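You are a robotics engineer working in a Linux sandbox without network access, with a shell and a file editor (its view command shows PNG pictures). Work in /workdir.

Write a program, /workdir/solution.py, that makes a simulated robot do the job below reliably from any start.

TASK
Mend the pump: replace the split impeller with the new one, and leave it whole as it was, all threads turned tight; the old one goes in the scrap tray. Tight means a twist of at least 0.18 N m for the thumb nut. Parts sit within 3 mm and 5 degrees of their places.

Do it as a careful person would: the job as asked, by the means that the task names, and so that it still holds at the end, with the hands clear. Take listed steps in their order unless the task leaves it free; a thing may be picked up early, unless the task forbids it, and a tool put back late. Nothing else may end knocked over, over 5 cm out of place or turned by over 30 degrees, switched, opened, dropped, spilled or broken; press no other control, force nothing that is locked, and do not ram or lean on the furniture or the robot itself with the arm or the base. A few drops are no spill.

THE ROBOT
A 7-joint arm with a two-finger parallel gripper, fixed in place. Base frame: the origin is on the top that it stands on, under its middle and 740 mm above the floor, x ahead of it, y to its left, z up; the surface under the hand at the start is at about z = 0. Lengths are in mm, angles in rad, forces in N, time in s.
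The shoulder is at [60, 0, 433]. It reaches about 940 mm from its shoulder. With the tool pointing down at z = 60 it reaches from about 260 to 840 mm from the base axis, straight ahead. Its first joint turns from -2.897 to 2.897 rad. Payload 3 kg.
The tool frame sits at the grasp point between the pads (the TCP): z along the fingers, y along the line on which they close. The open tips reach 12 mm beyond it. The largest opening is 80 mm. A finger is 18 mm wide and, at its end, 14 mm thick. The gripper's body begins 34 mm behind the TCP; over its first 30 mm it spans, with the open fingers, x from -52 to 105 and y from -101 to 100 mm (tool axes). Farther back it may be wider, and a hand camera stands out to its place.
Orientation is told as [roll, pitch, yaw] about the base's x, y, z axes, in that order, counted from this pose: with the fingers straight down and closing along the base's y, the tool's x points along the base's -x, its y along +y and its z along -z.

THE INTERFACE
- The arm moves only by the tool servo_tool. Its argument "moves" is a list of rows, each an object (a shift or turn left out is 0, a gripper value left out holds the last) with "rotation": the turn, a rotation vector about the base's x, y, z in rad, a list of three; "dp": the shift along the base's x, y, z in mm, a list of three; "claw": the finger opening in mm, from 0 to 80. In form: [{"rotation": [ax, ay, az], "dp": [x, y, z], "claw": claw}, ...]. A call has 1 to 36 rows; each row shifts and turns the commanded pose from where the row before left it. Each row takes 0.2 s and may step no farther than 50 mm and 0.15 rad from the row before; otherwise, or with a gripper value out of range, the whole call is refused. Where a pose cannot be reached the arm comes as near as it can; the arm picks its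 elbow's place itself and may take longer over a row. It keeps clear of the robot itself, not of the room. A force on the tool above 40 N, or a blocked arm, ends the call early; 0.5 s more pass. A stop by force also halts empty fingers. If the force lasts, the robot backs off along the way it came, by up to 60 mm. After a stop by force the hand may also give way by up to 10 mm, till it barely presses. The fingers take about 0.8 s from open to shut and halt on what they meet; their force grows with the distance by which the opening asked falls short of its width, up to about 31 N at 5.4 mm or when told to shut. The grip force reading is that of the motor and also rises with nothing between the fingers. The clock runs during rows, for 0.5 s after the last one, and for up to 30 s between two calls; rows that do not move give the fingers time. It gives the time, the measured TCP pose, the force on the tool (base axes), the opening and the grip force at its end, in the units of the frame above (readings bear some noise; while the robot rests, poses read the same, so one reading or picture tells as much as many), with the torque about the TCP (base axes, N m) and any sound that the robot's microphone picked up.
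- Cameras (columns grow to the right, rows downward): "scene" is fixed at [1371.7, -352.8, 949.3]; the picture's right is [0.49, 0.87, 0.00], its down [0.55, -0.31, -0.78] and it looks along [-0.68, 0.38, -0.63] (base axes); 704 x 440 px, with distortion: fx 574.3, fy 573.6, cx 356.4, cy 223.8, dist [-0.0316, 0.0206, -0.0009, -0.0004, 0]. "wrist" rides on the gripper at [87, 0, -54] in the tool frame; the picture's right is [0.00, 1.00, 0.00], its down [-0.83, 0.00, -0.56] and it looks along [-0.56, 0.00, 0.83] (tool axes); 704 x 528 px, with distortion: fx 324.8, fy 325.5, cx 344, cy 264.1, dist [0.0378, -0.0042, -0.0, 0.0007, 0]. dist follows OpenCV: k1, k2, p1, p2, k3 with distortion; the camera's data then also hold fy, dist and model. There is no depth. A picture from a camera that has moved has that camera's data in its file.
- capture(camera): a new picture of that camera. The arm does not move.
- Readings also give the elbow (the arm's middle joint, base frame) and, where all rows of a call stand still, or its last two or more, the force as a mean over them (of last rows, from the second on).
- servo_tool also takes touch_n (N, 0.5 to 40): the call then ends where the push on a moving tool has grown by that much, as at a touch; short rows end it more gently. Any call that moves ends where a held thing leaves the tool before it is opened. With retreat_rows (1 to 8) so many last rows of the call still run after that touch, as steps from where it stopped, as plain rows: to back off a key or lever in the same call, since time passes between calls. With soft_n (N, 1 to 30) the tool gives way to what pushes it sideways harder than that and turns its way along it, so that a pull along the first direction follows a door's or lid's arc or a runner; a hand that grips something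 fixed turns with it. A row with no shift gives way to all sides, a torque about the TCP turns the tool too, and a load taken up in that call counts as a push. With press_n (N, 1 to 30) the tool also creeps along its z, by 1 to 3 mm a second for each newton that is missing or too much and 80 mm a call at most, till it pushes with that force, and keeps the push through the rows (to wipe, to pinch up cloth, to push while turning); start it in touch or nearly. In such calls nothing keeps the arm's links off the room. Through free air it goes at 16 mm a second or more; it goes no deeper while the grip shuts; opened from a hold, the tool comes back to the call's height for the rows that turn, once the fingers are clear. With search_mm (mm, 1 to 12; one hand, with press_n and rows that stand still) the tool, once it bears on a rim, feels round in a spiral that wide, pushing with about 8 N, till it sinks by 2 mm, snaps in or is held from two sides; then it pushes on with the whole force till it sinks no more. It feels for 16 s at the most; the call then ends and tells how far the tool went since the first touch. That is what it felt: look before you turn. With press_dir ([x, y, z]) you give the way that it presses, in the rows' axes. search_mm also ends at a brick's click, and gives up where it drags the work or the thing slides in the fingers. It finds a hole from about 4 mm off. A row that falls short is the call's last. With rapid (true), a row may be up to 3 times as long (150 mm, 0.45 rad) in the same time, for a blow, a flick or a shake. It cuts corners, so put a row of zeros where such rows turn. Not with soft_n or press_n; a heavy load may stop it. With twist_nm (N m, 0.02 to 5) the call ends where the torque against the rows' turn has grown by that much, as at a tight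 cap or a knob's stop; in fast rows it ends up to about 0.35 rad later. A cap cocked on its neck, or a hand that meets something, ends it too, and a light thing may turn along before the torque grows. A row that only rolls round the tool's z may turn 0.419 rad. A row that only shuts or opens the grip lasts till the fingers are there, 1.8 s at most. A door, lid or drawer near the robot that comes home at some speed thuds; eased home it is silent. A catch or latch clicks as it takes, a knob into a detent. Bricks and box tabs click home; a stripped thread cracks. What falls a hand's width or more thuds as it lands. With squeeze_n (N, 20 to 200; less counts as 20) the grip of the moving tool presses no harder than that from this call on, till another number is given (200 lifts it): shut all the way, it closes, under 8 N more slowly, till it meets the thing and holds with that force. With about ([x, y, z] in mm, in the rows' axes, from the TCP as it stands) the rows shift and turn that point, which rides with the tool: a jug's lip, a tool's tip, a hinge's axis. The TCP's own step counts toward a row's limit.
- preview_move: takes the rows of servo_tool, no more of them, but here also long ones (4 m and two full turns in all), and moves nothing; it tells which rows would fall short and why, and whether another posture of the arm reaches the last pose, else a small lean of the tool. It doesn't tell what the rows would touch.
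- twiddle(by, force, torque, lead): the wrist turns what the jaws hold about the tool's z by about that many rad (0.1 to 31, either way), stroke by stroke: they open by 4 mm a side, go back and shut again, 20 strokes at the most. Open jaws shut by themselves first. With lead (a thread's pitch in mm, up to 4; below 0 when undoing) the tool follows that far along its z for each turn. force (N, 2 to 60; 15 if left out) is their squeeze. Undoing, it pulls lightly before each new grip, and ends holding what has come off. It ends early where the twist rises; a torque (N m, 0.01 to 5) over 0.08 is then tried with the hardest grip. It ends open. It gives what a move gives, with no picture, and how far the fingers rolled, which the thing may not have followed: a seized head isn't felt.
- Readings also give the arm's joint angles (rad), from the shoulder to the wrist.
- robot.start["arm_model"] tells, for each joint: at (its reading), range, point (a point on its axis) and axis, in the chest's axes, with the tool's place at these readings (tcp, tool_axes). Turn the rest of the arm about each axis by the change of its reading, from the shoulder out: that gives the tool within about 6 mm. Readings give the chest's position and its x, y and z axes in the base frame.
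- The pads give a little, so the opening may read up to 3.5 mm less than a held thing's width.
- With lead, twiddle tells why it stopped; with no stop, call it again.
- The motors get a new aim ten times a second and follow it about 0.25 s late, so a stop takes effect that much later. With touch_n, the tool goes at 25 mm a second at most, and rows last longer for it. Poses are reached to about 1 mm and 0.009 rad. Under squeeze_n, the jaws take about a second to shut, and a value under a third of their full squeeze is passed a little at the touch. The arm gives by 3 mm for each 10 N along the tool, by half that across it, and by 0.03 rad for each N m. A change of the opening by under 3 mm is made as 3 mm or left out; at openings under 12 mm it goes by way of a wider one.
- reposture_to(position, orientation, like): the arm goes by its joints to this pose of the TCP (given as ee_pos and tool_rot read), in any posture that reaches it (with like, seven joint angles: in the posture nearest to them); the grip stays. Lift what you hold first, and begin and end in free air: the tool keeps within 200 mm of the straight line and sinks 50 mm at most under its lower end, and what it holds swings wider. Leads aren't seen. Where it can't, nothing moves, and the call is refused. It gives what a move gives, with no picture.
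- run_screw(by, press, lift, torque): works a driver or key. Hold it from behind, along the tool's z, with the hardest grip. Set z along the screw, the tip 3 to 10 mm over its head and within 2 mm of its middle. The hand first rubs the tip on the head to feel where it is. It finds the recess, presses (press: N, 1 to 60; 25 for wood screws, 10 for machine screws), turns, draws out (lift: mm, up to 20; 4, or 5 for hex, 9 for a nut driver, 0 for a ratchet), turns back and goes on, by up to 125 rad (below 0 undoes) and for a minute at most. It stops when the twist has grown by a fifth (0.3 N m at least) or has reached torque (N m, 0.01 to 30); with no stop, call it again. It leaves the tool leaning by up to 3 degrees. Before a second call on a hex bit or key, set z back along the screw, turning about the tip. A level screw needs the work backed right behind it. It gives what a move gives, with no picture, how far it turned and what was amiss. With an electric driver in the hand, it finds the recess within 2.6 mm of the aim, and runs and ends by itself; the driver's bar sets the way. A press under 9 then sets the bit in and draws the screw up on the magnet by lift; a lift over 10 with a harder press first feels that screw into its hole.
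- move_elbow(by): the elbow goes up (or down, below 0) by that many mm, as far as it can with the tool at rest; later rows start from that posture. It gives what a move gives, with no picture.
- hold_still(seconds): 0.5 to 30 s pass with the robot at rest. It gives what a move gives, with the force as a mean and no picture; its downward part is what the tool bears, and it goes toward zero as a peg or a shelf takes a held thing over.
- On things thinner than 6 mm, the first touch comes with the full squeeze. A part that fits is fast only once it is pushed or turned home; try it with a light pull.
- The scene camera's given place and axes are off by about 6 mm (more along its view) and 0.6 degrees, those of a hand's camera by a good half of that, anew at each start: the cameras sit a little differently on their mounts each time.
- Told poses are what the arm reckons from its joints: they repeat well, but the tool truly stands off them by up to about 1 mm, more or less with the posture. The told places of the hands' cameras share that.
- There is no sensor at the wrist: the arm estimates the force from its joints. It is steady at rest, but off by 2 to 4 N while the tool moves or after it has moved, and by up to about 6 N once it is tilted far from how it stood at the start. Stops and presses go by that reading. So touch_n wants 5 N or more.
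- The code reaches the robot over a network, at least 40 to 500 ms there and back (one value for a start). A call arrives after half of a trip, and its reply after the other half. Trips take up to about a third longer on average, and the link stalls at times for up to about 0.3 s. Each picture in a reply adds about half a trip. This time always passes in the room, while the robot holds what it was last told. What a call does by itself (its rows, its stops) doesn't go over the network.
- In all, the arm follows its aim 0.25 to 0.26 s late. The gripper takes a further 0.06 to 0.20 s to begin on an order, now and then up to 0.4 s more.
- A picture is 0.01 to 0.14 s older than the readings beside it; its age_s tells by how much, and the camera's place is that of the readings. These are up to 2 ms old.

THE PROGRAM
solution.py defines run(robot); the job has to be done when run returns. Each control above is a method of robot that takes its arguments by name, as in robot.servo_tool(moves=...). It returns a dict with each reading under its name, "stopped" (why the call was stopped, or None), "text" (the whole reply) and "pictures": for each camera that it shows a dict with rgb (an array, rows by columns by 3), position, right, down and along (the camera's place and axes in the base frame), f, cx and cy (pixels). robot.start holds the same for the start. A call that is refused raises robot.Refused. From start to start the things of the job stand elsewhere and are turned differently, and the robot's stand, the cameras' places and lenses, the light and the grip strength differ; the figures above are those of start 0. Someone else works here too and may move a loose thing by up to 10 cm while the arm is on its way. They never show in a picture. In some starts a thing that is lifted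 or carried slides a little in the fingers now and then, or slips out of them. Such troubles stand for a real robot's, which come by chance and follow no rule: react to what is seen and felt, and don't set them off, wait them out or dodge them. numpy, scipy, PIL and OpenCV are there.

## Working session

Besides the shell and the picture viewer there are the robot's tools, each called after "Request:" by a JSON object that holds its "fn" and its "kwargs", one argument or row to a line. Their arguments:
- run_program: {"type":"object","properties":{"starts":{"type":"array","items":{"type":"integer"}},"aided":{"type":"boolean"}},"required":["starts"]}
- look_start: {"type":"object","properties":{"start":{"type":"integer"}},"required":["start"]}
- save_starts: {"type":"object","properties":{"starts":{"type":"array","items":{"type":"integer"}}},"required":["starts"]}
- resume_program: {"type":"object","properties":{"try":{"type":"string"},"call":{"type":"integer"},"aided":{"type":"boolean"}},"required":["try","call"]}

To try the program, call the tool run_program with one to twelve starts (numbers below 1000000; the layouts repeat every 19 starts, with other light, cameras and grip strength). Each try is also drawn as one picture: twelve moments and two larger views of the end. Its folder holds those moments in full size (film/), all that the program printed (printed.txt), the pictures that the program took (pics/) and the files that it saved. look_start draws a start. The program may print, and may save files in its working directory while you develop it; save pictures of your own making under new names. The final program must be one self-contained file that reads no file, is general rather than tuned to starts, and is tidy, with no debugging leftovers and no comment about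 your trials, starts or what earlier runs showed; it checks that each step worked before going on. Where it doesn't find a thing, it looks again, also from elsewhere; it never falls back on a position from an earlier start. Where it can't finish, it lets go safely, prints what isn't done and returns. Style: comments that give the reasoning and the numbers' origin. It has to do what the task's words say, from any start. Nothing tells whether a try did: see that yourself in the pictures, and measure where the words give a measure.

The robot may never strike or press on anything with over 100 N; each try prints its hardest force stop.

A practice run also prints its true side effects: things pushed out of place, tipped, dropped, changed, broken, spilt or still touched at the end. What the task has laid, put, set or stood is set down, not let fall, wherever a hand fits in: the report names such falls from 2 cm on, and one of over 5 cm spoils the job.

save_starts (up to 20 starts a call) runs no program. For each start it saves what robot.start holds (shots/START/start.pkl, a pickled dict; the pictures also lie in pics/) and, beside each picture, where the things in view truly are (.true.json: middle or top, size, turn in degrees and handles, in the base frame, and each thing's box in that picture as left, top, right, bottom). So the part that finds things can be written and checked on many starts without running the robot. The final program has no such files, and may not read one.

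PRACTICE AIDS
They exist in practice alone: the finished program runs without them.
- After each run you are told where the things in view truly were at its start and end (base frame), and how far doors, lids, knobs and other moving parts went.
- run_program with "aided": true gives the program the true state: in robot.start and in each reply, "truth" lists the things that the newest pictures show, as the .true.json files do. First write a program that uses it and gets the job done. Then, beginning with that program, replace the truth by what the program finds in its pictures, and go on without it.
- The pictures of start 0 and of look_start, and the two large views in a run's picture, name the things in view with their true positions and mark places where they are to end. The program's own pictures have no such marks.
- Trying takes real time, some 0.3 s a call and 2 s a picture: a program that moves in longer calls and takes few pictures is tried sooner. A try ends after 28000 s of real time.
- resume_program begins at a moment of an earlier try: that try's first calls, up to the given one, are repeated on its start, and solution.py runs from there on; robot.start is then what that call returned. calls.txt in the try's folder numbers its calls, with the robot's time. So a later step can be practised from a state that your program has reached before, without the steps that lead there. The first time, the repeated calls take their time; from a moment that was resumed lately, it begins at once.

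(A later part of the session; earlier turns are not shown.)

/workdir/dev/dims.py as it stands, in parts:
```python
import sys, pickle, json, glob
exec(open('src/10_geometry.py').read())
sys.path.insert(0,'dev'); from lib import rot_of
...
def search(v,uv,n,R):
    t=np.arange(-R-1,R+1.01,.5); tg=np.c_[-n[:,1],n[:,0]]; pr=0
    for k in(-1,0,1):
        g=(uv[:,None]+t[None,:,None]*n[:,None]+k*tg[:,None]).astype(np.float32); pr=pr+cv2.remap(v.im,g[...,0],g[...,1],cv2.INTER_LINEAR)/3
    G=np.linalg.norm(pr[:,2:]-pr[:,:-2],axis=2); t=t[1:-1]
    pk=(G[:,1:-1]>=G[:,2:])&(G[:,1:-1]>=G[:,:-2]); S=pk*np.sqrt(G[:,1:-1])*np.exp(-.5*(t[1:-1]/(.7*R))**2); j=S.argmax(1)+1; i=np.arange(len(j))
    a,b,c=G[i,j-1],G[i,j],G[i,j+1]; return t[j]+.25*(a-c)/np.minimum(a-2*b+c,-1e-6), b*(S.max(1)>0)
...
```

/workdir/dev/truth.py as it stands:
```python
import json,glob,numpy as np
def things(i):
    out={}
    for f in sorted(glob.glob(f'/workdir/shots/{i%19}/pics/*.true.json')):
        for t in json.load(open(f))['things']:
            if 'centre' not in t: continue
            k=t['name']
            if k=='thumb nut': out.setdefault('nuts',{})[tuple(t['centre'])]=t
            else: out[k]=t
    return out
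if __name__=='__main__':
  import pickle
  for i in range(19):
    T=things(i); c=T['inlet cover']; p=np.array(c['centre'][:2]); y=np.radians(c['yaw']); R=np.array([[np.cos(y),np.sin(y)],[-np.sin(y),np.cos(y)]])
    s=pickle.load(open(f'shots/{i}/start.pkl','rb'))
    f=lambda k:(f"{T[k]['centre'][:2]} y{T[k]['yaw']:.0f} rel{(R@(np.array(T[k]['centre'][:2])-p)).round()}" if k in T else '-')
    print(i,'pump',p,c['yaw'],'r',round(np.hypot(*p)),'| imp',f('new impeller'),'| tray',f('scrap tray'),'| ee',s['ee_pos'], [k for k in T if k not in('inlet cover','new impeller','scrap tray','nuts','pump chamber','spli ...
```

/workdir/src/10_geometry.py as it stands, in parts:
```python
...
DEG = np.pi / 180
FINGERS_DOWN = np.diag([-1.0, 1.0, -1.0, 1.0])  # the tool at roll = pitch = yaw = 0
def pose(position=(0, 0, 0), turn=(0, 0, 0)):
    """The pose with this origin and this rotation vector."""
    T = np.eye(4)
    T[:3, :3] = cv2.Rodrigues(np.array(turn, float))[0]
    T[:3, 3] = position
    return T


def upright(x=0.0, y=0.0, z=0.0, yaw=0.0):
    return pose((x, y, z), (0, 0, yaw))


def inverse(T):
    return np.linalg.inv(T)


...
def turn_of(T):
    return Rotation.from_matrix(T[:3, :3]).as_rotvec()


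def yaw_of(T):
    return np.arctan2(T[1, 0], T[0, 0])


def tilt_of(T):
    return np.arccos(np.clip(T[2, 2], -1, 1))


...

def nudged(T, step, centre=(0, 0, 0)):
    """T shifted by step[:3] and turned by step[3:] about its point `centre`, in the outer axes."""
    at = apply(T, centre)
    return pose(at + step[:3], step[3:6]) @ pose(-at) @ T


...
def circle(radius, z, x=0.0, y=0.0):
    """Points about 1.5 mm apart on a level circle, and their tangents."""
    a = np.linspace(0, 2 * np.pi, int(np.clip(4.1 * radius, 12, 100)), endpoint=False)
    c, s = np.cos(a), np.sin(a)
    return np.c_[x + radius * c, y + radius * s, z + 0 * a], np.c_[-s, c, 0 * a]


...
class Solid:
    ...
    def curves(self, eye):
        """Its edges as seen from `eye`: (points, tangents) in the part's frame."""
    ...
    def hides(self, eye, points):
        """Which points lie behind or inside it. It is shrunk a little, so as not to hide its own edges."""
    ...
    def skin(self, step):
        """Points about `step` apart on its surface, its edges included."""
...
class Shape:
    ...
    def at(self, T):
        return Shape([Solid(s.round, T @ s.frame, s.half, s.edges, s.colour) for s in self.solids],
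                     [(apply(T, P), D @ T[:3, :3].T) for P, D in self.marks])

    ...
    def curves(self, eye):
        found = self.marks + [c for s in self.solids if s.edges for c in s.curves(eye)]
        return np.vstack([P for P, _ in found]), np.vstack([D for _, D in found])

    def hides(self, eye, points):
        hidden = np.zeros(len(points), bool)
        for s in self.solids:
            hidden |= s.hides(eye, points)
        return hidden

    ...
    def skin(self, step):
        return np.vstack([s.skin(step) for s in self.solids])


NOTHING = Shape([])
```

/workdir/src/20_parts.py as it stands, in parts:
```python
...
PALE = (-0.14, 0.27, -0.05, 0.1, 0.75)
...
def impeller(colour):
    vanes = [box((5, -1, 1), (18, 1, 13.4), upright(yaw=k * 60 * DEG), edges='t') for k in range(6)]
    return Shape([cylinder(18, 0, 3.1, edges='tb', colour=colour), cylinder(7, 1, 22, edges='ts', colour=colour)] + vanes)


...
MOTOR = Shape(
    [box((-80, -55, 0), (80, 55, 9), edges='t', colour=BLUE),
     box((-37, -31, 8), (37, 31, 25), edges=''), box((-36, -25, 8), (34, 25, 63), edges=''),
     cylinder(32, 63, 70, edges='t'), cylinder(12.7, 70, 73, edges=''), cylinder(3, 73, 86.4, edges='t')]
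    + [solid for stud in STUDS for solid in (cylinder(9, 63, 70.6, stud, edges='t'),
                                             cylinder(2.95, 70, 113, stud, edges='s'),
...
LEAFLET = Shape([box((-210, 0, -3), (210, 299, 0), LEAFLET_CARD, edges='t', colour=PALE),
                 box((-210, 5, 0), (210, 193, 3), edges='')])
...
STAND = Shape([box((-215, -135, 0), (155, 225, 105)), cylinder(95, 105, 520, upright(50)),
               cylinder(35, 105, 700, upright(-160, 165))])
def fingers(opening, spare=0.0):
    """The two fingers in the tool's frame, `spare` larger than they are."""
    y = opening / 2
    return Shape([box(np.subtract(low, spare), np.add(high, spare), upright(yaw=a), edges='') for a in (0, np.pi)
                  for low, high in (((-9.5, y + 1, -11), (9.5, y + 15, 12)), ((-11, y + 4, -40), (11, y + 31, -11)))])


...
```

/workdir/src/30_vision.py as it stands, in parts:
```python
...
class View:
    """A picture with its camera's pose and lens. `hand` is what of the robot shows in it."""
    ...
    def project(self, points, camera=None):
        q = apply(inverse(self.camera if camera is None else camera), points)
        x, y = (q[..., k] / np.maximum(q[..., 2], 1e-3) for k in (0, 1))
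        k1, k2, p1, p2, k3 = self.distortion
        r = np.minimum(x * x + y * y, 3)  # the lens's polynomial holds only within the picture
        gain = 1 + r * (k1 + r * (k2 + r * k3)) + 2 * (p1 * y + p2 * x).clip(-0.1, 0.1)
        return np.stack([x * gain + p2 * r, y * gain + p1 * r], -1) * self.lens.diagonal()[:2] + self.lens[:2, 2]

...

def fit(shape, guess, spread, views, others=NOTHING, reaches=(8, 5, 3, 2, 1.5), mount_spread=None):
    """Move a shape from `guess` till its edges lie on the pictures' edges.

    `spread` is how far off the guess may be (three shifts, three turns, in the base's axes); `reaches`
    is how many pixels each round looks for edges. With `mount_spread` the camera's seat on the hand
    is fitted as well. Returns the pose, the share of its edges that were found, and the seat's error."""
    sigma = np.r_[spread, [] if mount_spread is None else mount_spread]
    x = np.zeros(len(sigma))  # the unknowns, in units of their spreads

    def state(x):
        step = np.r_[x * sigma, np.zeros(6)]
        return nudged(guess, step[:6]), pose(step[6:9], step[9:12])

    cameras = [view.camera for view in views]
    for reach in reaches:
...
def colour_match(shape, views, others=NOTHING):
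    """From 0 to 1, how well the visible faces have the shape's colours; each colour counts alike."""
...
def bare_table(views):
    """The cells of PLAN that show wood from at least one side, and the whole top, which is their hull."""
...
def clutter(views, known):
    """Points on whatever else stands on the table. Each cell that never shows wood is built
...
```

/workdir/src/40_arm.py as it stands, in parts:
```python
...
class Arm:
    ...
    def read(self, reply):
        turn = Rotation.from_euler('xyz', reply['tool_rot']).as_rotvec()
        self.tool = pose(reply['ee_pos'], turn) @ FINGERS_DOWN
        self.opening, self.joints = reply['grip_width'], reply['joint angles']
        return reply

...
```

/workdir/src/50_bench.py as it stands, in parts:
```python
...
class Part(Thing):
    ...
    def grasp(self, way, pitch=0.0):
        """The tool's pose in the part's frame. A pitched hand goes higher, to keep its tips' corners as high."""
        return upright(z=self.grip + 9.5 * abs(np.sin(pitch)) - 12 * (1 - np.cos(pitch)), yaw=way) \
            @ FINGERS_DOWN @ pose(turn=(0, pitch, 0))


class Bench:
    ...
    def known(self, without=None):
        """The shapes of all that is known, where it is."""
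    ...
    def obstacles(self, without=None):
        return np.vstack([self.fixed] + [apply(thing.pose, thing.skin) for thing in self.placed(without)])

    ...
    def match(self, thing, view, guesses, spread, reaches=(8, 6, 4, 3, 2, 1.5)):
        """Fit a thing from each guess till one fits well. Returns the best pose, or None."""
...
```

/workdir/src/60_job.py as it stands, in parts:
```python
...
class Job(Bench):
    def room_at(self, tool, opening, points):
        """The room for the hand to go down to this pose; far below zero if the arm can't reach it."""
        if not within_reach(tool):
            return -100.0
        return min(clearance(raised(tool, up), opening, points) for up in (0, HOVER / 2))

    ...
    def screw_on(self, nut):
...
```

```bash
cd /workdir && cat > dev/lg.sh <<'E'
#!/bin/bash
# lg.sh run 'from-regex' nlines [occurrence]
f=runs/$1/log.txt; n=$(grep -n -- "$2" $f | sed -n ${4:-1}p | cut -d: -f1); tail -n +$n $f | sed 's/^ *//; s/ q3 .* q7 [-0-9.]*//' | cut -c1-${W:-170} | head -$3
E
chmod +x dev/lg.sh
for s in 3 7; do echo == $s; dev/lg.sh 019_start$s '^    put_on(new' 60 | grep -v '^>' | head -32; done; echo == 1; dev/lg.sh 019_start1 'left the tool' 3;  grep -B8 -m1 'left the tool' runs/019_start1/log.txt | sed 's/^ *//' | cut -c1-150;  dev/lg.sh 019_start1 'recover(' 22 | grep -v '^>'; dev/lg.sh 019_start1 'is not where it was' 26 | grep -v '^>'
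```

```text
== 3
put_on(new impeller) call 161 t 354.6
take(new impeller, [6]) call 161 t 354.6
reach(new impeller, .) call 161 t 354.6
choose_grasp(new impeller) -> [ 0.   0.  29.3] yaw -75.0 tilt 151.4
LOOK 29 (call 164) T: new impeller [82.0, 553.0] z [0.0, 22.0] yaw -170.0 tilt 0
~fit 0.88 moved [0.1 0.9 0.1] [-0.   0.3 -0. ]
match(new impeller) -> [ 81.2 553.3  -0.2] yaw 10.1 tilt 0.5
LOOK 30 (call 167) T: new impeller [82.0, 553.0] z [0.0, 22.0] yaw -170.0 tilt 0
~fit 0.73 moved [0.3 0.1 0.1] [ 0.1 -0.1 -0.1]
match(new impeller) -> [ 81.5 553.4  -0.1] yaw 10.0 tilt 0.5
lift(new impeller) call 171 t 374.0
seat(new impeller) call 172 t 375.4
choose_goal(new impeller) -> None
!! TROUBLE there is no room to fit the new impeller
recover(new impeller) call 172 t 375.4
LOOK 31 (call 175) T: new impeller [90.0, 553.0] z [178.0, 219.0] yaw 75.0 tilt 29
LOOK 32 (call 177) T: new impeller [82.0, 561.0] z [178.0, 219.0] yaw 164.0 tilt 28
LOOK 33 (call 179) T: new impeller [74.0, 552.0] z [178.0, 218.0] yaw -106.0 tilt 28
LOOK 34 (call 181) T: new impeller [81.0, 545.0] z [178.0, 219.0] yaw -19.0 tilt 28
~find 0.15 [224.4 657.6   0.4] yaw 96.1 tilt 4.3
spot(scrap tray) -> False
put_on(new impeller) call 181 t 395.6
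seat(new impeller) call 181 t 395.6
choose_goal(new impeller) -> None
!! TROUBLE there is no room to fit the new impeller
recover(new impeller) call 181 t 395.6
LOOK 35 (call 184) T: new impeller [81.0, 545.0] z [178.0, 219.0] yaw -18.0 tilt 28
LOOK 36 (call 186) T: new impeller [73.0, 553.0] z [179.0, 220.0] yaw -106.0 tilt 29
LOOK 37 (call 188) T: new impeller [82.0, 561.0] z [178.0, 218.0] yaw 164.0 tilt 28
LOOK 38 (call 190) T: new impeller [89.0, 553.0] z [179.0, 219.0] yaw 75.0 tilt 28
~find 0.14 [232.7 659.7  -1.1] yaw 91.2 tilt 1.6
spot(scrap tray) -> False
== 7
put_on(new impeller) call 164 t 337.1
take(new impeller, [6]) call 164 t 337.1
reach(new impeller, .) call 164 t 337.1
choose_grasp(new impeller) -> [ 0.   0.  26.2] yaw -120.0 tilt 180.0
LOOK 29 (call 167) T: new impeller [694.0, 38.0] z [0.0, 22.0] yaw 89.0 tilt 0
~fit 0.01 moved [0.3 0.7 0. ] [-0.   0.  -0.6]
match(new impeller) -> None
~find 0.28 [694.8  38.3  -0. ] yaw 24.9 tilt 1.6
spot(new impeller) -> True
choose_grasp(new impeller) -> [ 0.   0.  29.3] yaw -135.0 tilt 151.4
LOOK 30 (call 170) T: new impeller [694.0, 38.0] z [0.0, 22.0] yaw 89.0 tilt 0
~fit 0.82 moved [-1.4 -0.3  0. ] [-0.4 -0.3  3.6]
match(new impeller) -> [693.3  38.    0. ] yaw 28.4 tilt 1.2
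LOOK 31 (call 174) T: new impeller [694.0, 38.0] z [0.0, 22.0] yaw 89.0 tilt 0
~fit 0.64 moved [ 0.2 -0.1  0.1] [-0.2 -0.1  0.2]
match(new impeller) -> [693.5  37.9   0.1] yaw 28.6 tilt 0.9
lift(new impeller) call 178 t 357.5
seat(new impeller) call 179 t 358.7
choose_goal(new impeller) -> None
!! TROUBLE there is no room to fit the new impeller
recover(new impeller) call 179 t 358.7
LOOK 32 (call 182) T: new impeller [685.0, 38.0] z [179.0, 219.0] yaw -163.0 tilt 28
LOOK 33 (call 184) T: new impeller [693.0, 46.0] z [179.0, 219.0] yaw 110.0 tilt 28
LOOK 34 (call 186) T: new impeller [702.0, 38.0] z [179.0, 219.0] yaw 20.0 tilt 28
LOOK 35 (call 188) T: new impeller [694.0, 29.0] z [179.0, 219.0] yaw -70.0 tilt 28
~find 0.44 [798.7 189.6  -1.2] yaw 28.8 tilt 1.9
spot(scrap tray) -> True
put_on(new impeller) call 188 t 377.7
seat(new impeller) call 188 t 377.7
choose_goal(new impeller) -> None
!! TROUBLE there is no room to fit the new impeller
recover(new impeller) call 188 t 377.7
== 1
>100  13 [-112.1 -123.4  -72.2]  -> [56.6, 504.9, 173.6] [0.002, 0.005, -2.04] w 0.0 F [0.7, 2.3, -0.3] Mz 0.02 ## heard: thud ## stopped in row 8: the held thing left th
!! TROUBLE the arm did not get where it was sent (stopped in row 8: the held thing left the tool; the commanded pose is now the measured one)
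recover(thumb nut) call 100 t 264.9
>96  10 [0. 0. 0.]  -> [167.9, 629.2, 138.5] [0.001, -0.007, 0.567] w 42.8 F [-0.4, -0.3, 0.4] Mz -0.04 q3 -0.192 q7 0.696
>97  10 [-0.2 -0.5  0. ]  -> [167.8, 628.5, 139.2] [-0.002, 0.003, -2.483] w 24.8 F [1.6, 1.3, -1.3] Mz -0.06 q3 0.417 q7 -2.091
stroke(thumb nut) -> (3.21,False)
>98  3 [0. 0. 6.] {'touch_n': 12} -> [167.6, 628.2, 144.7] [-0.002, 0.003, -2.487] w 24.8 F [0.4, 0.7, -2.8] Mz -0.21 q3 0.424 q7 -2.091
>99  2 [0. 0. 8.] {'touch_n': 16} -> [167.2, 628.3, 152.9] [-0.002, 0.003, -2.487] w 24.8 F [-0.3, 0.4, -3.4] Mz -0.05 q3 0.433 q7 -2.094
park(thumb nut) call 99 t 262.3
choose_goal(thumb nut) -> [ 55. 505.   0.] yaw 160.0 tilt 0.0
carry(thumb nut, [ 55. 505.   0.] yaw 160.0 tilt 0.0, 50) call 99 t 262.3
>100  13 [-112.1 -123.4  -72.2]  -> [56.6, 504.9, 173.6] [0.002, 0.005, -2.04] w 0.0 F [0.7, 2.3, -0.3] Mz 0.02 q3 0.609 q7 -2.257 ## heard: thud ## s
recover(thumb nut) call 100 t 264.9
LOOK 15 (call 104) T: inlet cover [195.0, 600.0] z [96.0, 117.0] yaw -90.0 tilt 0
LOOK 16 (call 106) T: inlet cover [195.0, 600.0] z [96.0, 117.0] yaw -90.0 tilt 0
LOOK 17 (call 108) T: inlet cover [195.0, 600.0] z [96.0, 117.0] yaw -90.0 tilt 0
LOOK 18 (call 110) T: inlet cover [195.0, 600.0] z [96.0, 117.0] yaw -90.0 tilt 0
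~find 0.51 [218.  434.2  -1.2] yaw 94.6 tilt 2.3
spot(scrap tray) -> True
~fit 0.24 moved [ 0.3 -0.2  0.3] [-0.1  0.7  0. ]
~find 0.30 [ 87.3 548.   -0.4] yaw 0.0 tilt 0.4
spot(thumb nut) -> True
take_off(thumb nut) call 110 t 283.5
persist(., inlet cover) call 110 t 283.5
take_off(inlet cover) call 110 t 283.5
take(inlet cover, ()) call 110 t 283.5
reach(inlet cover, .) call 110 t 283.5
choose_grasp(inlet cover) -> [ 0.  0. 20.] yaw -105.0 tilt 180.0
!! TROUBLE the thumb nut is not where it was
recover(thumb nut) call 232 t 497.7
LOOK 46 (call 236) T: inlet cover [195.0, 601.0] z [96.0, 117.0] yaw -90.0 tilt 0
LOOK 47 (call 238) T: inlet cover [195.0, 601.0] z [96.0, 117.0] yaw -90.0 tilt 0
LOOK 48 (call 240) T: inlet cover [195.0, 601.0] z [96.0, 117.0] yaw -90.0 tilt 0
LOOK 49 (call 242) T: inlet cover [195.0, 601.0] z [96.0, 117.0] yaw -90.0 tilt 0
~find 0.36 [216.8 435.5  -0.2] yaw 94.2 tilt 1.3
spot(scrap tray) -> True
~fit 0.29 moved [-1.1 -0.8 -0.1] [ 0.3  0.5 -0. ]
~find 0.22 [ 55.6 600.5  -0.5] yaw 0.0 tilt 0.5
spot(thumb nut) -> True
put_on(thumb nut) call 242 t 519.3
take(thumb nut, ()) call 242 t 519.3
reach(thumb nut, .) call 242 t 519.3
choose_grasp(thumb nut) -> [ 0.   0.  29.5] yaw 180.0 tilt 180.0
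LOOK 50 (call 245) T: thumb nut [55.0, 600.0] z [0.0, 32.0] yaw -30.0 tilt 0
~fit 0.84 moved [0.3 0.8 0.1] [-0.2 -0.2 -0.1]
match(thumb nut) -> [ 55.9 601.2  -0.4] yaw -0.1 tilt 0.3
```

```bash
cd /workdir && for s in 1 2 3 4 5 6 7 8 9 10 11 12; do echo -n "$s: "; grep -B4 'IN HAND' runs/019_start$s/log.txt | python3 -c "
import sys,re
t=sys.stdin.read().split('IN HAND')
import numpy as np
out=[]
for a,b in zip(t,t[1:]):
    l=b.split('\n')[0]; v=[np.array(x.split(),float) for x in re.findall(r'\[([^\]]*)\]',l)]
    nm=re.findall(r'match\(([a-z ]*)\)',a); tt=re.findall(r'T: .* tilt (\S+)',a)
    if np.abs(v[1]).max()>1.6 or np.abs(v[2]).max()>2.5: out.append(f'{nm[-1][:9]} {v[1]} {v[2]} T{tt[-1] if tt else None}')
print(len(t)-1, '; '.join(out))"; done; grep -c heard runs/019_start*/log.txt | tr '\n' ' '
```

```text
1: 10 split imp [-2.1  0.2  1.8] [1.3 0.7 0.9] T0
2: 12 new impel [-0.   1.1 -0.9] [-0.2  1.2 -3.1] T0
3: 5 
4: 5 thumb nut [-0.  -0.1 -1.7] [-0.2 -0.3  0. ] T0
5: 4 
6: 5 
7: 5 split imp [-1.2 -0.   1.1] [1.7 2.6 0.7] T0
8: 5 
9: 12 
10: 12 
11: 12 split imp [-1.7  0.7  1.3] [-1.6  1.7  0.8] T1; new impel [-0.7  0.1  0.5] [-0.3  2.9  0.2] T1; thumb nut [0.3 0.  3.2] [-0.2  0.1  0. ] T1
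12: 12 new impel [-2.2 -1.2  1.1] [1.6 1.5 0.4] TNone
runs/019_start1/log.txt:1 runs/019_start10/log.txt:0 runs/019_start11/log.txt:0 runs/019_start12/log.txt:0 runs/019_start2/log.txt:0 runs/019_start3/log.txt:0 runs/019_start4/log.txt:0 runs/019_start5/log.txt:0 runs/019_start6/log.txt:0 runs/019_start7/log.txt:0 runs/019_start8/log.txt:0 runs/019_start9/log.txt:0 
```

```bash
cd /workdir && cat dev/load.py; cat > dev/state.py <<'E'
exec(open('/workdir/dev/load.py').read())
import pickle, glob
np.set_printoptions(precision=2, suppress=True, linewidth=200)
def rec(run, n): return pickle.load(open(f'/workdir/runs/{run}/v{n:03d}.pkl', 'rb'))
def count(run): return len(glob.glob(f'/workdir/runs/{run}/v*.pkl'))
def view_of(d, mount=None, wood='own'):
    pic = dict(d['pic']); pic['rgb'] = cv2.imdecode(d['png'], 1)
    v = View(pic, fingers(d['w'], spare=2.5).at(d['tool']), d['mount'] if mount is None else mount, d['wood'] if isinstance(wood, str) else wood)
    v.rgb = pic['rgb']; return v
class _FakeRobot:
    start = dict(tool_rot=[0, 0, 0], ee_pos=[500, 0, 300], grip_width=80, **{'joint angles': [0] * 7})
def set_state(job, d):
    job.arm.tool, job.arm.opening, job.mount, job.wood, job.pump, job.leaflet = d['tool'], d['w'], d['mount'], d['wood'], d['pump'], d['leaflet']
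    for t, (_, p, o) in zip(job.things, d['things']): t.pose, t.on_pump = p, o
    job.held = None if d['held'] is None else job.things[d['held']]; job.in_hand = d['in_hand']
def job_at(run, n, survey=True):
    job = Job(_FakeRobot())
    if survey:
        first = next(k for k in range(9, 40) if rec(run, k)['things'][0][1] is not None)
        d = rec(run, first); set_state(job, d)
        views = job.views = [view_of(rec(run, k), d['mount']) for k in range(first - 8, first)]
        job.bare, job.top = bare_table(views)
        job.clutter = clutter(views, job.known() + STAND)
        job.fixed = np.vstack([job.fixed, job.clutter, MOTOR.at(job.pump).skin(4)] + ([] if job.leaflet is None else [LEAFLET.at(job.leaflet).skin(7)]))
    set_state(job, rec(run, n)); return job
def P(T): return 'None' if T is None else f"{T[:3,3].round(1)} yaw {yaw_of(T)/DEG:.1f} tilt {tilt_of(T)/DEG:.1f}"
def draw(view, shape=None, others=NOTHING, at=None, size=90, scale=4):
    img = view.rgb; c = view.size // 2 if at is None else view.project(np.array(at, float)).astype(int)
    M = np.float32([[scale, 0, scale * (size - c[0])], [0, scale, scale * (size - c[1])]])
    out = cv2.warpAffine(img, M, (2 * size * scale, 2 * size * scale), flags=cv2.INTER_CUBIC)
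    if shape is not None:
        pts, _ = shape.curves(view.eye); pts = pts[~(shape + others + view.hand).hides(view.eye, pts)]
        for u, v in view.project(pts): cv2.circle(out, (int(round(scale * (u - c[0] + size))), int(round(scale * (v - c[1] + size)))), 1, (0, 255, 0), -1)
    return out
def save(imgs, cols=None):
    cols = cols or len(imgs); imgs = imgs + [imgs[0] * 0] * (-len(imgs) % cols)
    cv2.imwrite('/workdir/dev/m.png', np.vstack([np.hstack(imgs[k:k + cols]) for k in range(0, len(imgs), cols)])[..., ::-1])
E
grep -n 'find\|spot' runs/019_start6/log.txt | head; dev/lg.sh 019_start4 'let_go(split' 8 | grep -v '^>'; cat > dev/t7.py <<'E'
exec(open('/workdir/dev/state.py').read())
j = job_at('019_start6', 9)
ims = [draw(v, impeller(PALE).at(upright(787, 40)), at=(787, 40, 10), size=40, scale=4) for v in j.views]
print(j.top[int((40+950)/5), int((787+950)/5)])
j4 = job_at('019_start4', 28, False); d = rec('019_start4', 28); v = view_of(d)
ims += [draw(v, None, at=j4.old.pose[:3, 3], size=80, scale=2), draw(v, j4.old.shape.at(j4.old.pose), at=j4.old.pose[:3, 3], size=80, scale=2)]
print(colour_match(j4.old.shape.at(j4.old.pose), [v], j4.known(j4.old)))
save(ims, 5)
E
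python3 dev/t7.py
```

```text
import sys,glob,pickle,json,time
sys.path.insert(0,'/workdir/dev')
for _f in sorted(glob.glob('/workdir/src/[1-8]*.py')): exec(compile(open(_f).read(),_f,'exec'))
from truth import things
np.set_printoptions(precision=2,suppress=True,linewidth=200)
def tool_of(r): return pose(r['ee_pos'],Rotation.from_euler('xyz',r['tool_rot']).as_rotvec())@FINGERS_DOWN
def true_pose(t): return upright(*t['centre'][:2],yaw=t['yaw']*DEG)
def survey_files(): return sorted(glob.glob('/workdir/runs/01[456]_start*/survey.pkl'),key=lambda f:int(f.split('start')[1].split('/')[0])%19)
def load_survey(f,mount=np.eye(4)):
    d=pickle.load(open(f,'rb')); n=int(f.split('start')[1].split('/')[0]); T={}
    for l in d['log']:
        for t in l['truth']:
            if 'centre' in t: T[t['name']]=t
    return n,d,[View(l['pic'],fingers(l['w'],2.5).at(l['tool']),mount) for l in d['log']],T
12:    find_pump([4]) call 9 t 15.9
27:      ~find 0.44 [717.9 211.9  -0.6] yaw 111.0 tilt 1.4
28:    spot(scrap tray) -> True
29:      ~find 0.04 [ 342.7 -236.1    0.1] yaw 10.1 tilt 0.2
30:    spot(new impeller) -> False
let_go(split impeller) call 158 t 319.4
LOOK 28 (call 161) T: scrap tray [373.0, 506.0] z [0.0, 30.0] yaw 91.0 tilt 0
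~fit 0.26 moved [0.2 0.7 0.1] [-0.  -0.   1.3]
match(split impeller) -> None
~find 0.00 None
spot(split impeller) -> False
True
0.45583487
```

View /workdir/dev/m.png

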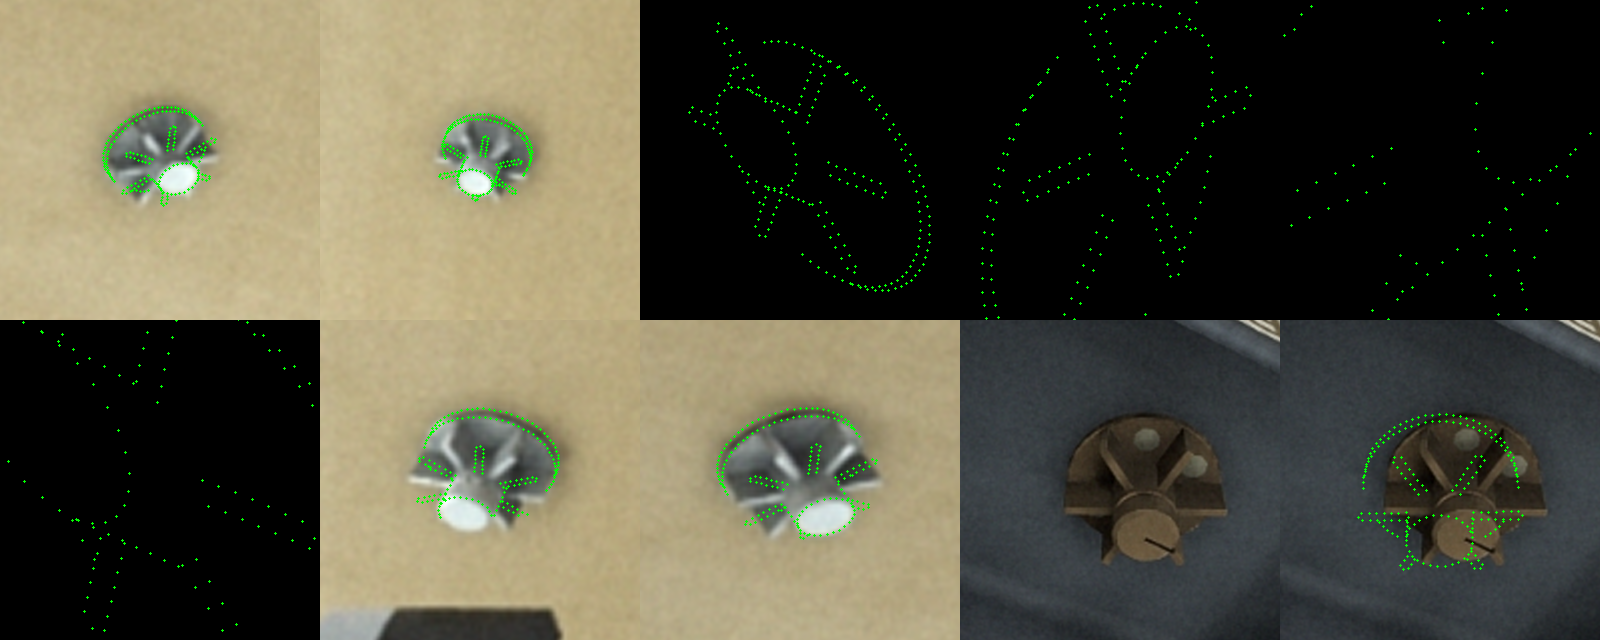

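```bash
cd /workdir; for s in 1 2 9 10 11 12; do echo "== $s"; python3 - <<E
import re
cur=''; out=[]
for l in open('runs/019_start$s/log.txt'):
    m=re.match(r' *(seat|screw_on|take|park|unscrew|scrap)\((.*?)[,)]',l)
    if m: cur=m.group(1)+' '+m.group(2)
    if 'stopped' in l and 'twist_nm' not in l or 'out of reach' in l: out.append(cur+' '+re.search(r'>\d+',l).group(0)+' z'+re.search(r'-> \[.*?, .*?, (.*?)\]',l).group(1)+' '+l.split('##')[1][:40].strip())
print('; '.join(out))
L=open('runs/019_start$s/log.txt').read().split('screw_on(')[1:]
for t in L:
    print(' '.join(f"{a}{'!' if b=='True' else ''}/{m}" for m,a,b in re.findall(r'Mz (\S+) .*\n *stroke\(thumb nut\) -> \((\S+),(\w+)\)',t)[9:]), re.findall(r'match\(thumb nut\) -> \[.* (\S+)\]',t.split('persist')[0])[-1])
E
done
cat > dev/t8.py <<'E'
exec(open('/workdir/dev/state.py').read())
j = job_at('019_start8', 29)
print(P(j.new.pose), P(j.leaflet), P(j.pump))
c = j.clutter; print('clutter near', c[np.linalg.norm(c[:, :2] - j.new.pose[:2, 3], axis=1) < 160])
pts = j.obstacles(j.new)
for pitch in (0, .25, -.25, .5, -.5, .7, -.7):
    print(pitch, np.array([j.room_at(j.new.pose @ j.new.grasp(w, pitch), 31, pts) for w in j.new.ways]).round(0))
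E
python3 dev/t8.py
```

```text
== 1
== 2
park thumb nut >100 z29.0 stopped in row 7: the force on the tool; seat new impeller >182 z98.5 stopped in row 8: the force on the tool; screw_on thumb nut >246 z141.3 stopped in row 7: the force on the tool
-3.21/-0.08 -3.21/-0.02 -3.20/0.35 -3.20/0.34 -3.21/0.26 -0.55!/-0.49 -0.08!/-0.31 -0.03!/0.24 101.2
-3.21/-0.09 -3.19!/-0.19 -0.02!/-0.21 -0.00!/-0.12 101.3
== 9
screw_on thumb nut >291 z142.2 stopped in row 5: the force on the tool
-3.21/0.12 -3.21/0.47 -0.09!/0.21 -1.18/0.41 -1.20/0.18 101.3
-3.21/0.08 -3.21/0.16 -1.27!/0.06 -0.41!/-0.18 -0.01!/-0.05 101.7
== 10
screw_on thumb nut >237 z137.3 stopped in row 7: the force on the tool; screw_on thumb nut >290 z138.1 stopped in row 7: the force on the tool
-3.21/-0.09 -3.20/0.22 -3.20/0.05 -3.20/0.17 -3.21/0.32 -0.26!/-0.21 -0.27!/-0.34 -0.05!/-0.2 102.2
-3.22/-0.02 -3.12!/-0.24 -0.25!/-0.17 -0.24!/-0.27 102.2
== 11
screw_on thumb nut >245 z137.6 stopped in row 7: the force on the tool; screw_on thumb nut >291 z145.5 stopped in row 7: the force on the tool
-3.21/0.03 -3.18!/-0.05 -0.02!/-0.09 -1.18/0.46 100.9
-3.21/0.09 -3.21/-0.09 -0.72!/0.01 -0.05!/-0.16 -1.17/0.52 100.5
== 12
screw_on thumb nut >289 z137.8 stopped in row 7: the force on the tool
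-3.21/-0.11 -2.96!/-0.11 -0.04!/-0.13 -1.18/0.46 101.5
-3.21/-0.06 -2.83!/-0.16 -0.23!/-0.14 -0.02!/-0.11 120.5
[482.  299.9  -0.8] yaw 12.3 tilt 1.1 [433.1 349.7   3.4] yaw 2.1 tilt 1.6 [500.1 194.2  -0.1] yaw -0.2 tilt 0.0
clutter near []
0 [ -21.  -26.  -25.  -10.  -15.  -20.  -24.  -29.  -18.  -16.  -19.  -20.  -21.  -26.  -25. -100. -100. -100. -100.  -21.  -15.  -16.  -19.  -20.]
0.25 [ -30.  -26.  -20.  -12.   -1.   -5.   -7.  -25.  -17.  -20.  -23.  -22.  -23.  -24.  -28. -100. -100. -100. -100.   -8.   -5.  -17.  -23.  -24.]
-0.25 [ -23.  -24.  -28.  -25.  -25.  -31.  -31.  -31.  -22.  -17.  -23.  -24.  -30.  -26.  -21. -100. -100. -100. -100.  -30.  -28.  -20.  -23.  -22.]
0.5 [ -30.  -27.  -24.  -20.  -14.   -5.   -7.  -17.  -22.  -27.  -28.  -24.  -25.  -29.  -29. -100. -100. -100. -100.  -20.  -21.  -27.  -29.  -33.]
-0.5 [ -25.  -29.  -29.  -35.  -25.  -31.  -31.  -31.  -22.  -27.  -29.  -33.  -30.  -27.  -30. -100. -100. -100. -100.  -30.  -29.  -27.  -28.  -24.]
0.7 [ -30.  -33.  -31.  -32.  -31.  -30.  -32.  -32.  -31.  -32.  -31.  -27.  -25.  -34.  -34. -100. -100. -100. -100.  -39.  -28.  -34.  -34.  -39.]
-0.7 [ -26.  -34.  -34.  -35.  -34.  -31.  -41.  -39.  -30.  -34.  -34.  -39.  -30.  -33.  -31. -100. -100. -100. -100.  -32.  -31.  -32.  -31.  -27.]Traceback (most recent call last):
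  File "<stdin>", line 6, in <module>
AttributeError: 'NoneType' object has no attribute 'group'
```

```bash
cd /workdir && cat > solution.py <<'E'
import numpy as np
def run(robot):
    def yaw():
        t = robot.capture(camera='wrist')['truth']
        return [(x['yaw'], x['foot_top_z'][0]) for x in t if x['name'] == 'thumb nut' and x['centre'][0] > 560 and 'foot_top_z' in x]
    def reads(tag):
        a = [robot.hold_still(seconds=2)['moment'][2] for _ in range(4)]
        b = [robot.servo_tool(moves=[{'dp': [0, 0, 0]}])['moment'][2] for _ in range(4)]
        print(tag, 'hold', a, 'still', b, yaw())
    def roll(a, n, first=(), **k):
        r = robot.servo_tool(moves=list(first) + [{'rotation': [0, 0, a / n]}] * n, **k); print('  roll', a, k, r['tool_rot'][2], r['moment'][2], r['stopped'] and 'STOP', 'crack' in r['text']); return r
    shut, opn = [{'claw': 0}], [{'claw': 43}]
    reads('open')
    for k in range(4):
        roll(-0.8, 4, shut); reads('turned')
    robot.servo_tool(moves=opn); reads('opened')
    roll(3.2, 8); reads('back')
    roll(-1.6, 4, shut, twist_nm=0.3); reads('after twist stop')
    robot.servo_tool(moves=opn); roll(-0.8, 4, shut); reads('turned')
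    for k in range(6):
        roll(0.03, 1); reads('undo')
E
```

```text
(no output)
```

Request:
{"fn": "resume_program", "kwargs": {
  "try": "018_start0",
  "call": 294,
  "aided": true
}}

```text
start 0: the program ran to its end; ended at 763 s after 150 calls; force stops 0; side effects: drain nut0 is still touched; picture: runs/020_start0/film.png
truly, at the start (base frame, mm): new impeller middle [421.0, 57.0, 11.0], turned 112.0 degrees; pump chamber middle [557.0, 145.0, 83.0], turned 0.0 degrees; inlet cover middle [550.0, 145.0, 106.0], turned 0.0 degrees; thumb nut middle [578.0, 173.0, 118.0], turned 0.0 degrees; thumb nut middle [522.0, 117.0, 118.0], turned 0.0 degrees; scrap tray top [694.0, 194.0, 4.0], turned 112.0 degrees; green cotton reel middle [370.0, -185.0, 28.0], turned -3.0 degrees; purple cotton reel middle [730.0, -105.0, 28.0], turned -1.0 degrees
truly, at the end (base frame, mm): pump chamber middle [558.0, 145.0, 83.0], turned 0.0 degrees; inlet cover middle [551.0, 145.0, 106.0], turned 0.0 degrees; thumb nut middle [578.0, 173.0, 118.0], turned -178.0 degrees; thumb nut middle [386.0, 160.0, 16.0], turned -157.0 degrees; split impeller middle [695.0, 194.0, 15.0], turned 138.0 degrees; scrap tray top [694.0, 194.0, 4.0], turned 112.0 degrees; scrap tray middle [694.0, 194.0, 15.0], turned 112.0 degrees; pump leaflet middle [636.0, 464.0, 133.0], turned -2.0 degrees; purple cotton reel middle [730.0, -105.0, 28.0], turned -1.0 degrees; green cotton reel middle [370.0, -185.0, 28.0], turned -3.0 degrees
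open hold [-0.03, -0.03, -0.03, -0.03] still [-0.03, -0.03, -0.03, -0.02] [(-161.0, 102.0)]
  roll -0.8 {} 1.91 0.11 None False
turned hold [0.06, -0.07, -0.08, 0.02] still [-0.05, 0.06, 0.04, 0.05] [(-174.0, 102.0)]
  roll -0.8 {} 1.107 0.32 None False
turned hold [-0.08, -0.12, -0.15, 0.03] still [-0.18, -0.17, -0.06, 0.0] [(-178.0, 102.0)]
  roll -0.8 {} 0.3 0.09 None False
turned hold [-0.19, -0.25, -0.2, -0.31] still [-0.32, -0.12, -0.27, -0.16] [(-180.0, 102.0)]
  roll -0.8 {} -0.498 0.16 None False
turned hold [-0.14, -0.22, -0.2, -0.08] still [-0.1, -0.09, -0.07, -0.21] [(-180.0, 102.0)]
opened hold [-0.02, -0.01, -0.01, -0.01] still [-0.02, -0.02, -0.03, -0.02] [(-180.0, 102.0)]
  roll 3.2 {} 2.707 0.06 None False
back hold [0.05, 0.06, 0.05, 0.04] still [0.05, 0.05, 0.05, 0.05] [(-180.0, 102.0)]
  roll -1.6 {'twist_nm': 0.3} 2.489 -0.14 STOP False
after twist stop hold [-0.01, 0.13, 0.14, 0.04] still [-0.01, 0.08, 0.11, 0.2] [(-180.0, 102.0)]
  roll -0.8 {} 1.705 0.61 None False
turned hold [0.26, 0.2, 0.22, 0.1] still [0.11, 0.12, 0.12, 0.21] [(179.0, 102.0)]
  roll 0.03 {} 1.712 -0.05 None False
undo hold [-0.07, 0.04, 0.12, 0.08] still [0.08, 0.13, 0.06, 0.01] [(179.0, 102.0)]
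  roll 0.03 {} 1.735 -0.19 None False
undo hold [-0.11, -0.06, 0.06, -0.05] still [0.1, -0.03, -0.01, 0.02] [(180.0, 102.0)]
  roll 0.03 {} 1.772 -0.44 None False
undo hold [-0.13, -0.23, -0.05, -0.05] still [-0.08, -0.05, -0.01, -0.09] [(-180.0, 102.0)]
  roll 0.03 {} 1.799 -0.47 None False
undo hold [-0.12, -0.03, -0.04, -0.06] still [-0.1, -0.04, -0.16, -0.12] [(-179.0, 102.0)]
  roll 0.03 {} 1.831 -0.38 None False
undo hold [-0.24, -0.25, -0.14, -0.11] still [-0.12, -0.06, -0.21, -0.02] [(-179.0, 102.0)]
  roll 0.03 {} 1.859 -0.39 None False
undo hold [-0.21, -0.23, -0.18, -0.25] still [-0.23, -0.28, -0.18, -0.22] [(-178.0, 102.0)]
```

```bash
cd /workdir && cat > solution.py <<'E'
import numpy as np
def run(robot):
    def yaw(r):
        return [x['yaw'] for x in r['truth'] if x['name'] == 'thumb nut' and x['centre'][0] > 560 and 'foot_top_z' in x][0]
    def roll(a, n, first=(), **k):
        return robot.servo_tool(moves=list(first) + [{'rotation': [0, 0, a / n]}] * n, **k)
    shut, opn = [{'claw': 0}], [{'claw': 43}]
    c = robot.capture(camera='wrist'); print([x for x in c['truth'] if x['name'] == 'thumb nut'][0])
    roll(-2.0, 5); r = roll(1.5, 5, shut); print('loosened', yaw(r), yaw(robot.capture(camera='wrist')))
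    out = []
    for k in range(50):
        r = roll(-0.05, 1); out.append((round(r['tool_rot'][2], 2), yaw(r), r['moment'][2]))
    print(' '.join(f'{a}/{b:.0f}/{c}' for a, b, c in out))
    robot.servo_tool(moves=opn); roll(1.5, 4)
    for tq in (0.2, 0.3, 0.45):
        r = robot.twiddle(by=0.5, force=30, torque=tq, lead=1); print(tq, r['tool_rot'], yaw(r), [l for l in r['text'].split('\n') if not l.startswith(('time', 'ee_', 'tool_', 'contact', 'moment', 'grip', 'grasp', 'joint', 'elbow', 'chest'))], r['time'])
    print(yaw(robot.capture(camera='wrist')))
E
```

```text
(no output)
```

Request:
{"fn": "resume_program", "kwargs": {
  "try": "018_start0",
  "call": 294,
  "aided": true
}}

```text
start 0: the program ran to its end; ended at 620 s after 60 calls; force stops 0; side effects: none; picture: runs/021_start0/film.png
truly, at the start (base frame, mm): new impeller middle [421.0, 57.0, 11.0], turned 112.0 degrees; pump chamber middle [557.0, 145.0, 83.0], turned 0.0 degrees; inlet cover middle [550.0, 145.0, 106.0], turned 0.0 degrees; thumb nut middle [578.0, 173.0, 118.0], turned 0.0 degrees; thumb nut middle [522.0, 117.0, 118.0], turned 0.0 degrees; scrap tray top [694.0, 194.0, 4.0], turned 112.0 degrees; green cotton reel middle [370.0, -185.0, 28.0], turned -3.0 degrees; purple cotton reel middle [730.0, -105.0, 28.0], turned -1.0 degrees
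truly, at the end (base frame, mm): new impeller middle [550.0, 145.0, 84.0], turned 121.0 degrees; pump chamber middle [558.0, 145.0, 83.0], turned 0.0 degrees; inlet cover middle [551.0, 146.0, 106.0], turned 0.0 degrees; thumb nut middle [578.0, 173.0, 118.0], turned -174.0 degrees; thumb nut middle [386.0, 160.0, 16.0], turned -157.0 degrees; split impeller middle [695.0, 194.0, 15.0], turned 138.0 degrees; scrap tray top [694.0, 194.0, 4.0], turned 112.0 degrees; scrap tray middle [694.0, 194.0, 15.0], turned 112.0 degrees; pump leaflet middle [636.0, 464.0, 133.0], turned -2.0 degrees; purple cotton reel middle [730.0, -105.0, 28.0], turned -1.0 degrees; green cotton reel middle [370.0, -185.0, 28.0], turned -3.0 degrees
{'name': 'thumb nut', 'centre': [578.0, 173.0, 118.0], 'size': [26.0, 26.0, 32.0], 'yaw': -161.0, 'tilt': 0, 'foot_top_z': [102.0, 134.0]}
loosened -75.0 -75.0
2.15/-78/-0.06 2.11/-81/0.08 2.06/-84/-0.05 2.0/-87/-0.14 1.96/-89/0.06 1.91/-92/0.0 1.85/-95/0.03 1.81/-98/0.08 1.76/-101/0.02 1.71/-104/0.13 1.66/-107/0.0 1.61/-110/-0.01 1.56/-112/0.02 1.5/-115/-0.07 1.46/-118/0.04 1.41/-121/-0.13 1.36/-124/0.05 1.31/-127/-0.03 1.25/-130/0.19 1.21/-132/0.07 1.16/-135/-0.01 1.11/-138/0.23 1.06/-141/0.07 1.01/-144/0.2 0.96/-146/0.16 0.91/-150/0.21 0.86/-152/0.23 0.81/-155/0.22 0.76/-158/0.26 0.72/-160/0.21 0.67/-161/0.15 0.61/-161/0.29 0.56/-161/0.22 0.52/-162/0.36 0.46/-164/0.41 0.41/-166/0.26 0.37/-168/0.36 0.32/-170/0.62 0.27/-171/0.49 0.22/-173/0.45 0.17/-174/0.39 0.11/-174/0.38 0.06/-174/0.28 0.01/-174/0.38 -0.04/-174/0.38 -0.08/-174/0.29 -0.13/-175/0.3 -0.18/-175/0.58 -0.24/-176/0.35 -0.29/-176/0.43
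0.2 [0.004, -0.005, 1.195] -170.0 ['mean force: [-0.12, 1.15, 0.62]', 'fingers rolled: 0.0', 'strokes: 2', 'stopped: the twist at the wrist rose to the torque asked for'] 597.0
0.3 [0.003, -0.005, 1.159] -169.0 ['mean force: [-1.36, -0.28, 0.02]', 'fingers rolled: 0.017', 'strokes: 2', 'stopped: the twist at the wrist rose to the torque asked for'] 608.5
0.45 [0.003, -0.007, 1.072] -174.0 ['mean force: [-1.97, 0.05, -1.31]', 'fingers rolled: 0.017', 'strokes: 2', 'stopped: the twist at the wrist rose to the torque asked for'] 620.1
-174.0
```

```bash
cd /workdir && python3 - <<'E'
p='src/30_vision.py'; s=open(p).read()
s=s.replace('''def fit(shape, guess, spread, views, others=NOTHING, reaches=(8, 5, 3, 2, 1.5), mount_spread=None):
    """Move a shape from `guess` till its edges lie on the pictures' edges.

    `spread` is how far off the guess may be (three shifts, three turns, in the base's axes); `reaches`
    is how many pixels each round looks for edges. With `mount_spread` the camera's seat on the hand
    is fitted as well. Returns the pose, the share of its edges that were found, and the seat's error."""
''','''def fit(shape, guess, spread, views, others=NOTHING, reaches=(8, 5, 3, 2, 1.5), axes=None, mount_spread=None):
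    """Move a shape from `guess` till its edges lie on the pictures' edges.

    `spread` is how far off the guess may be: three shifts and three turns, along the base's axes or those
    of the pose `axes`. `reaches` is how many pixels each round looks for edges. With `mount_spread` the
    camera's seat on the hand is fitted as well. Returns the pose, the share of its edges that were
    found, and the seat's error."""
    axes = pose(guess[:3, 3]) if axes is None else axes
''')
s=s.replace("return nudged(guess, step[:6]), pose(step[6:9], step[9:12])","return axes @ pose(step[:3], step[3:6]) @ inverse(axes) @ guess, pose(step[6:9], step[9:12])")
open(p,'w').write(s)
p='src/10_geometry.py'; s=open(p).read()
i=s.index('def nudged'); j=s.index('def gap')
open(p,'w').write(s[:i]+s[j:])
E
cat > dev/t9.py <<'E'
exec(open('/workdir/dev/state.py').read())
import collections
res = collections.defaultdict(list); ims = {}
for run in ['018_start0'] + [f'019_start{k}' for k in range(1, 13)]:
    prev = None
    for n in range(9, count(run) + 1):
        d = rec(run, n); first = d['held'] is not None and prev != d['held']; prev = d['held']
        if not first: continue
        j = job_at(run, n, False); v = view_of(d); part = j.held; tool = d['tool']; g = tool @ j.in_hand
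        if tilt_of(tool @ FINGERS_DOWN) > 0.2: continue
        row = []
        for sp in ((2, .7, 3, .002, .05, .01), (2, .7, 3, .002, .002, .01)):
            T, f, _ = fit(part.shape, g, sp, [v], j.known(part), (8, 6, 4, 3, 2, 1.5), axes=tool)
            D = inverse(tool) @ T @ inverse(j.in_hand); row += [f, *(inverse(tool) @ T - j.in_hand)[:3, 3], *(turn_of(D)[1:] / DEG)]
        res[part.name].append(row + [tilt_of(g) / DEG]); ims.setdefault(part.name, []).append(draw(v, part.shape.at(T), at=T[:3, 3] + (0, 0, 10), size=130, scale=2 if 0 else 1.5) if 0 else (v, part, T))
for k, r in res.items():
    r = np.array(r); print(k, len(r)); print(' mean', r.mean(0)); print(' std ', r.std(0)); print(' min ', r.min(0)); print(' max ', r.max(0))
save([cv2.resize(draw(v, p.shape.at(T), at=T[:3, 3] + (0, 0, 10), size=150 if p.width > 26 else 75, scale=2 if p.width > 26 else 4), (520, 520)) for v, p, T in [x[0] for x in ims.values()]], 3)
E
python3 dev/t9.py
```

```text
thumb nut 39
 mean [ 0.78 -0.18 -0.09 -0.37 -0.44  0.    0.77 -0.08 -0.08 -0.35 -0.01  0.    0.24]
 std  [0.07 0.51 0.38 0.67 0.51 0.   0.08 0.5  0.38 0.72 0.01 0.   0.13]
 min  [ 0.41 -1.38 -0.79 -1.69 -2.14 -0.    0.38 -1.37 -0.77 -1.68 -0.02 -0.    0.06]
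 max  [0.87 0.8  0.87 0.93 0.89 0.   0.85 0.93 0.87 1.85 0.02 0.   0.56]
inlet cover 19
 mean [ 0.65 -0.59  0.08  0.03 -0.57  0.02  0.63 -0.39  0.07 -0.03 -0.    0.08  0.25]
 std  [0.05 0.44 0.37 0.23 0.62 0.28 0.05 0.31 0.36 0.24 0.01 0.19 0.11]
 min  [ 0.54 -1.29 -0.76 -0.64 -1.56 -0.48  0.51 -0.86 -0.77 -0.49 -0.03 -0.22  0.03]
 max  [0.74 0.15 0.88 0.42 0.45 0.67 0.73 0.17 0.88 0.52 0.02 0.59 0.52]
pump chamber 20
 mean [ 0.71 -0.42  0.04  0.09 -0.35 -0.11  0.69 -0.14  0.04 -0.04 -0.11 -0.04  0.21]
 std  [0.04 0.39 0.34 0.3  0.17 0.18 0.05 0.41 0.35 0.28 0.05 0.16 0.1 ]
 min  [ 0.67 -1.02 -0.51 -0.71 -0.64 -0.53  0.62 -0.81 -0.48 -0.76 -0.19 -0.49  0.05]
 max  [0.8  0.39 0.7  0.57 0.04 0.21 0.8  0.67 0.73 0.48 0.01 0.22 0.39]
split impeller 13
 mean [ 0.73 -1.68  0.16  1.28  0.6   0.05  0.72 -1.91  0.15  1.36  0.    0.04  0.24]
 std  [0.04 0.63 0.32 0.49 1.04 0.07 0.03 0.55 0.34 0.42 0.   0.08 0.14]
 min  [ 0.67 -2.57 -0.42  0.15 -0.99 -0.07  0.67 -2.4  -0.43  0.23 -0.   -0.08  0.02]
 max  [ 0.82 -0.13  0.67  1.9   2.17  0.15  0.78 -0.13  0.77  1.9   0.01  0.2   0.49]
new impeller 8
 mean [ 0.69 -0.22  0.32  0.02  0.39 -0.05  0.7  -1.33  0.34  0.93  0.    0.02  7.44]
 std  [ 0.11  1.08  0.61  1.31  1.53  0.09  0.05  0.83  0.49  1.05  0.    0.1  12.43]
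 min  [ 0.5  -1.81 -1.12 -1.57 -2.9  -0.21  0.57 -2.48 -0.68 -1.49 -0.   -0.14  0.14]
 max  [ 0.8   1.11  1.04  2.17  2.66  0.05  0.75  0.18  1.05  2.23  0.    0.16 29.07]
```

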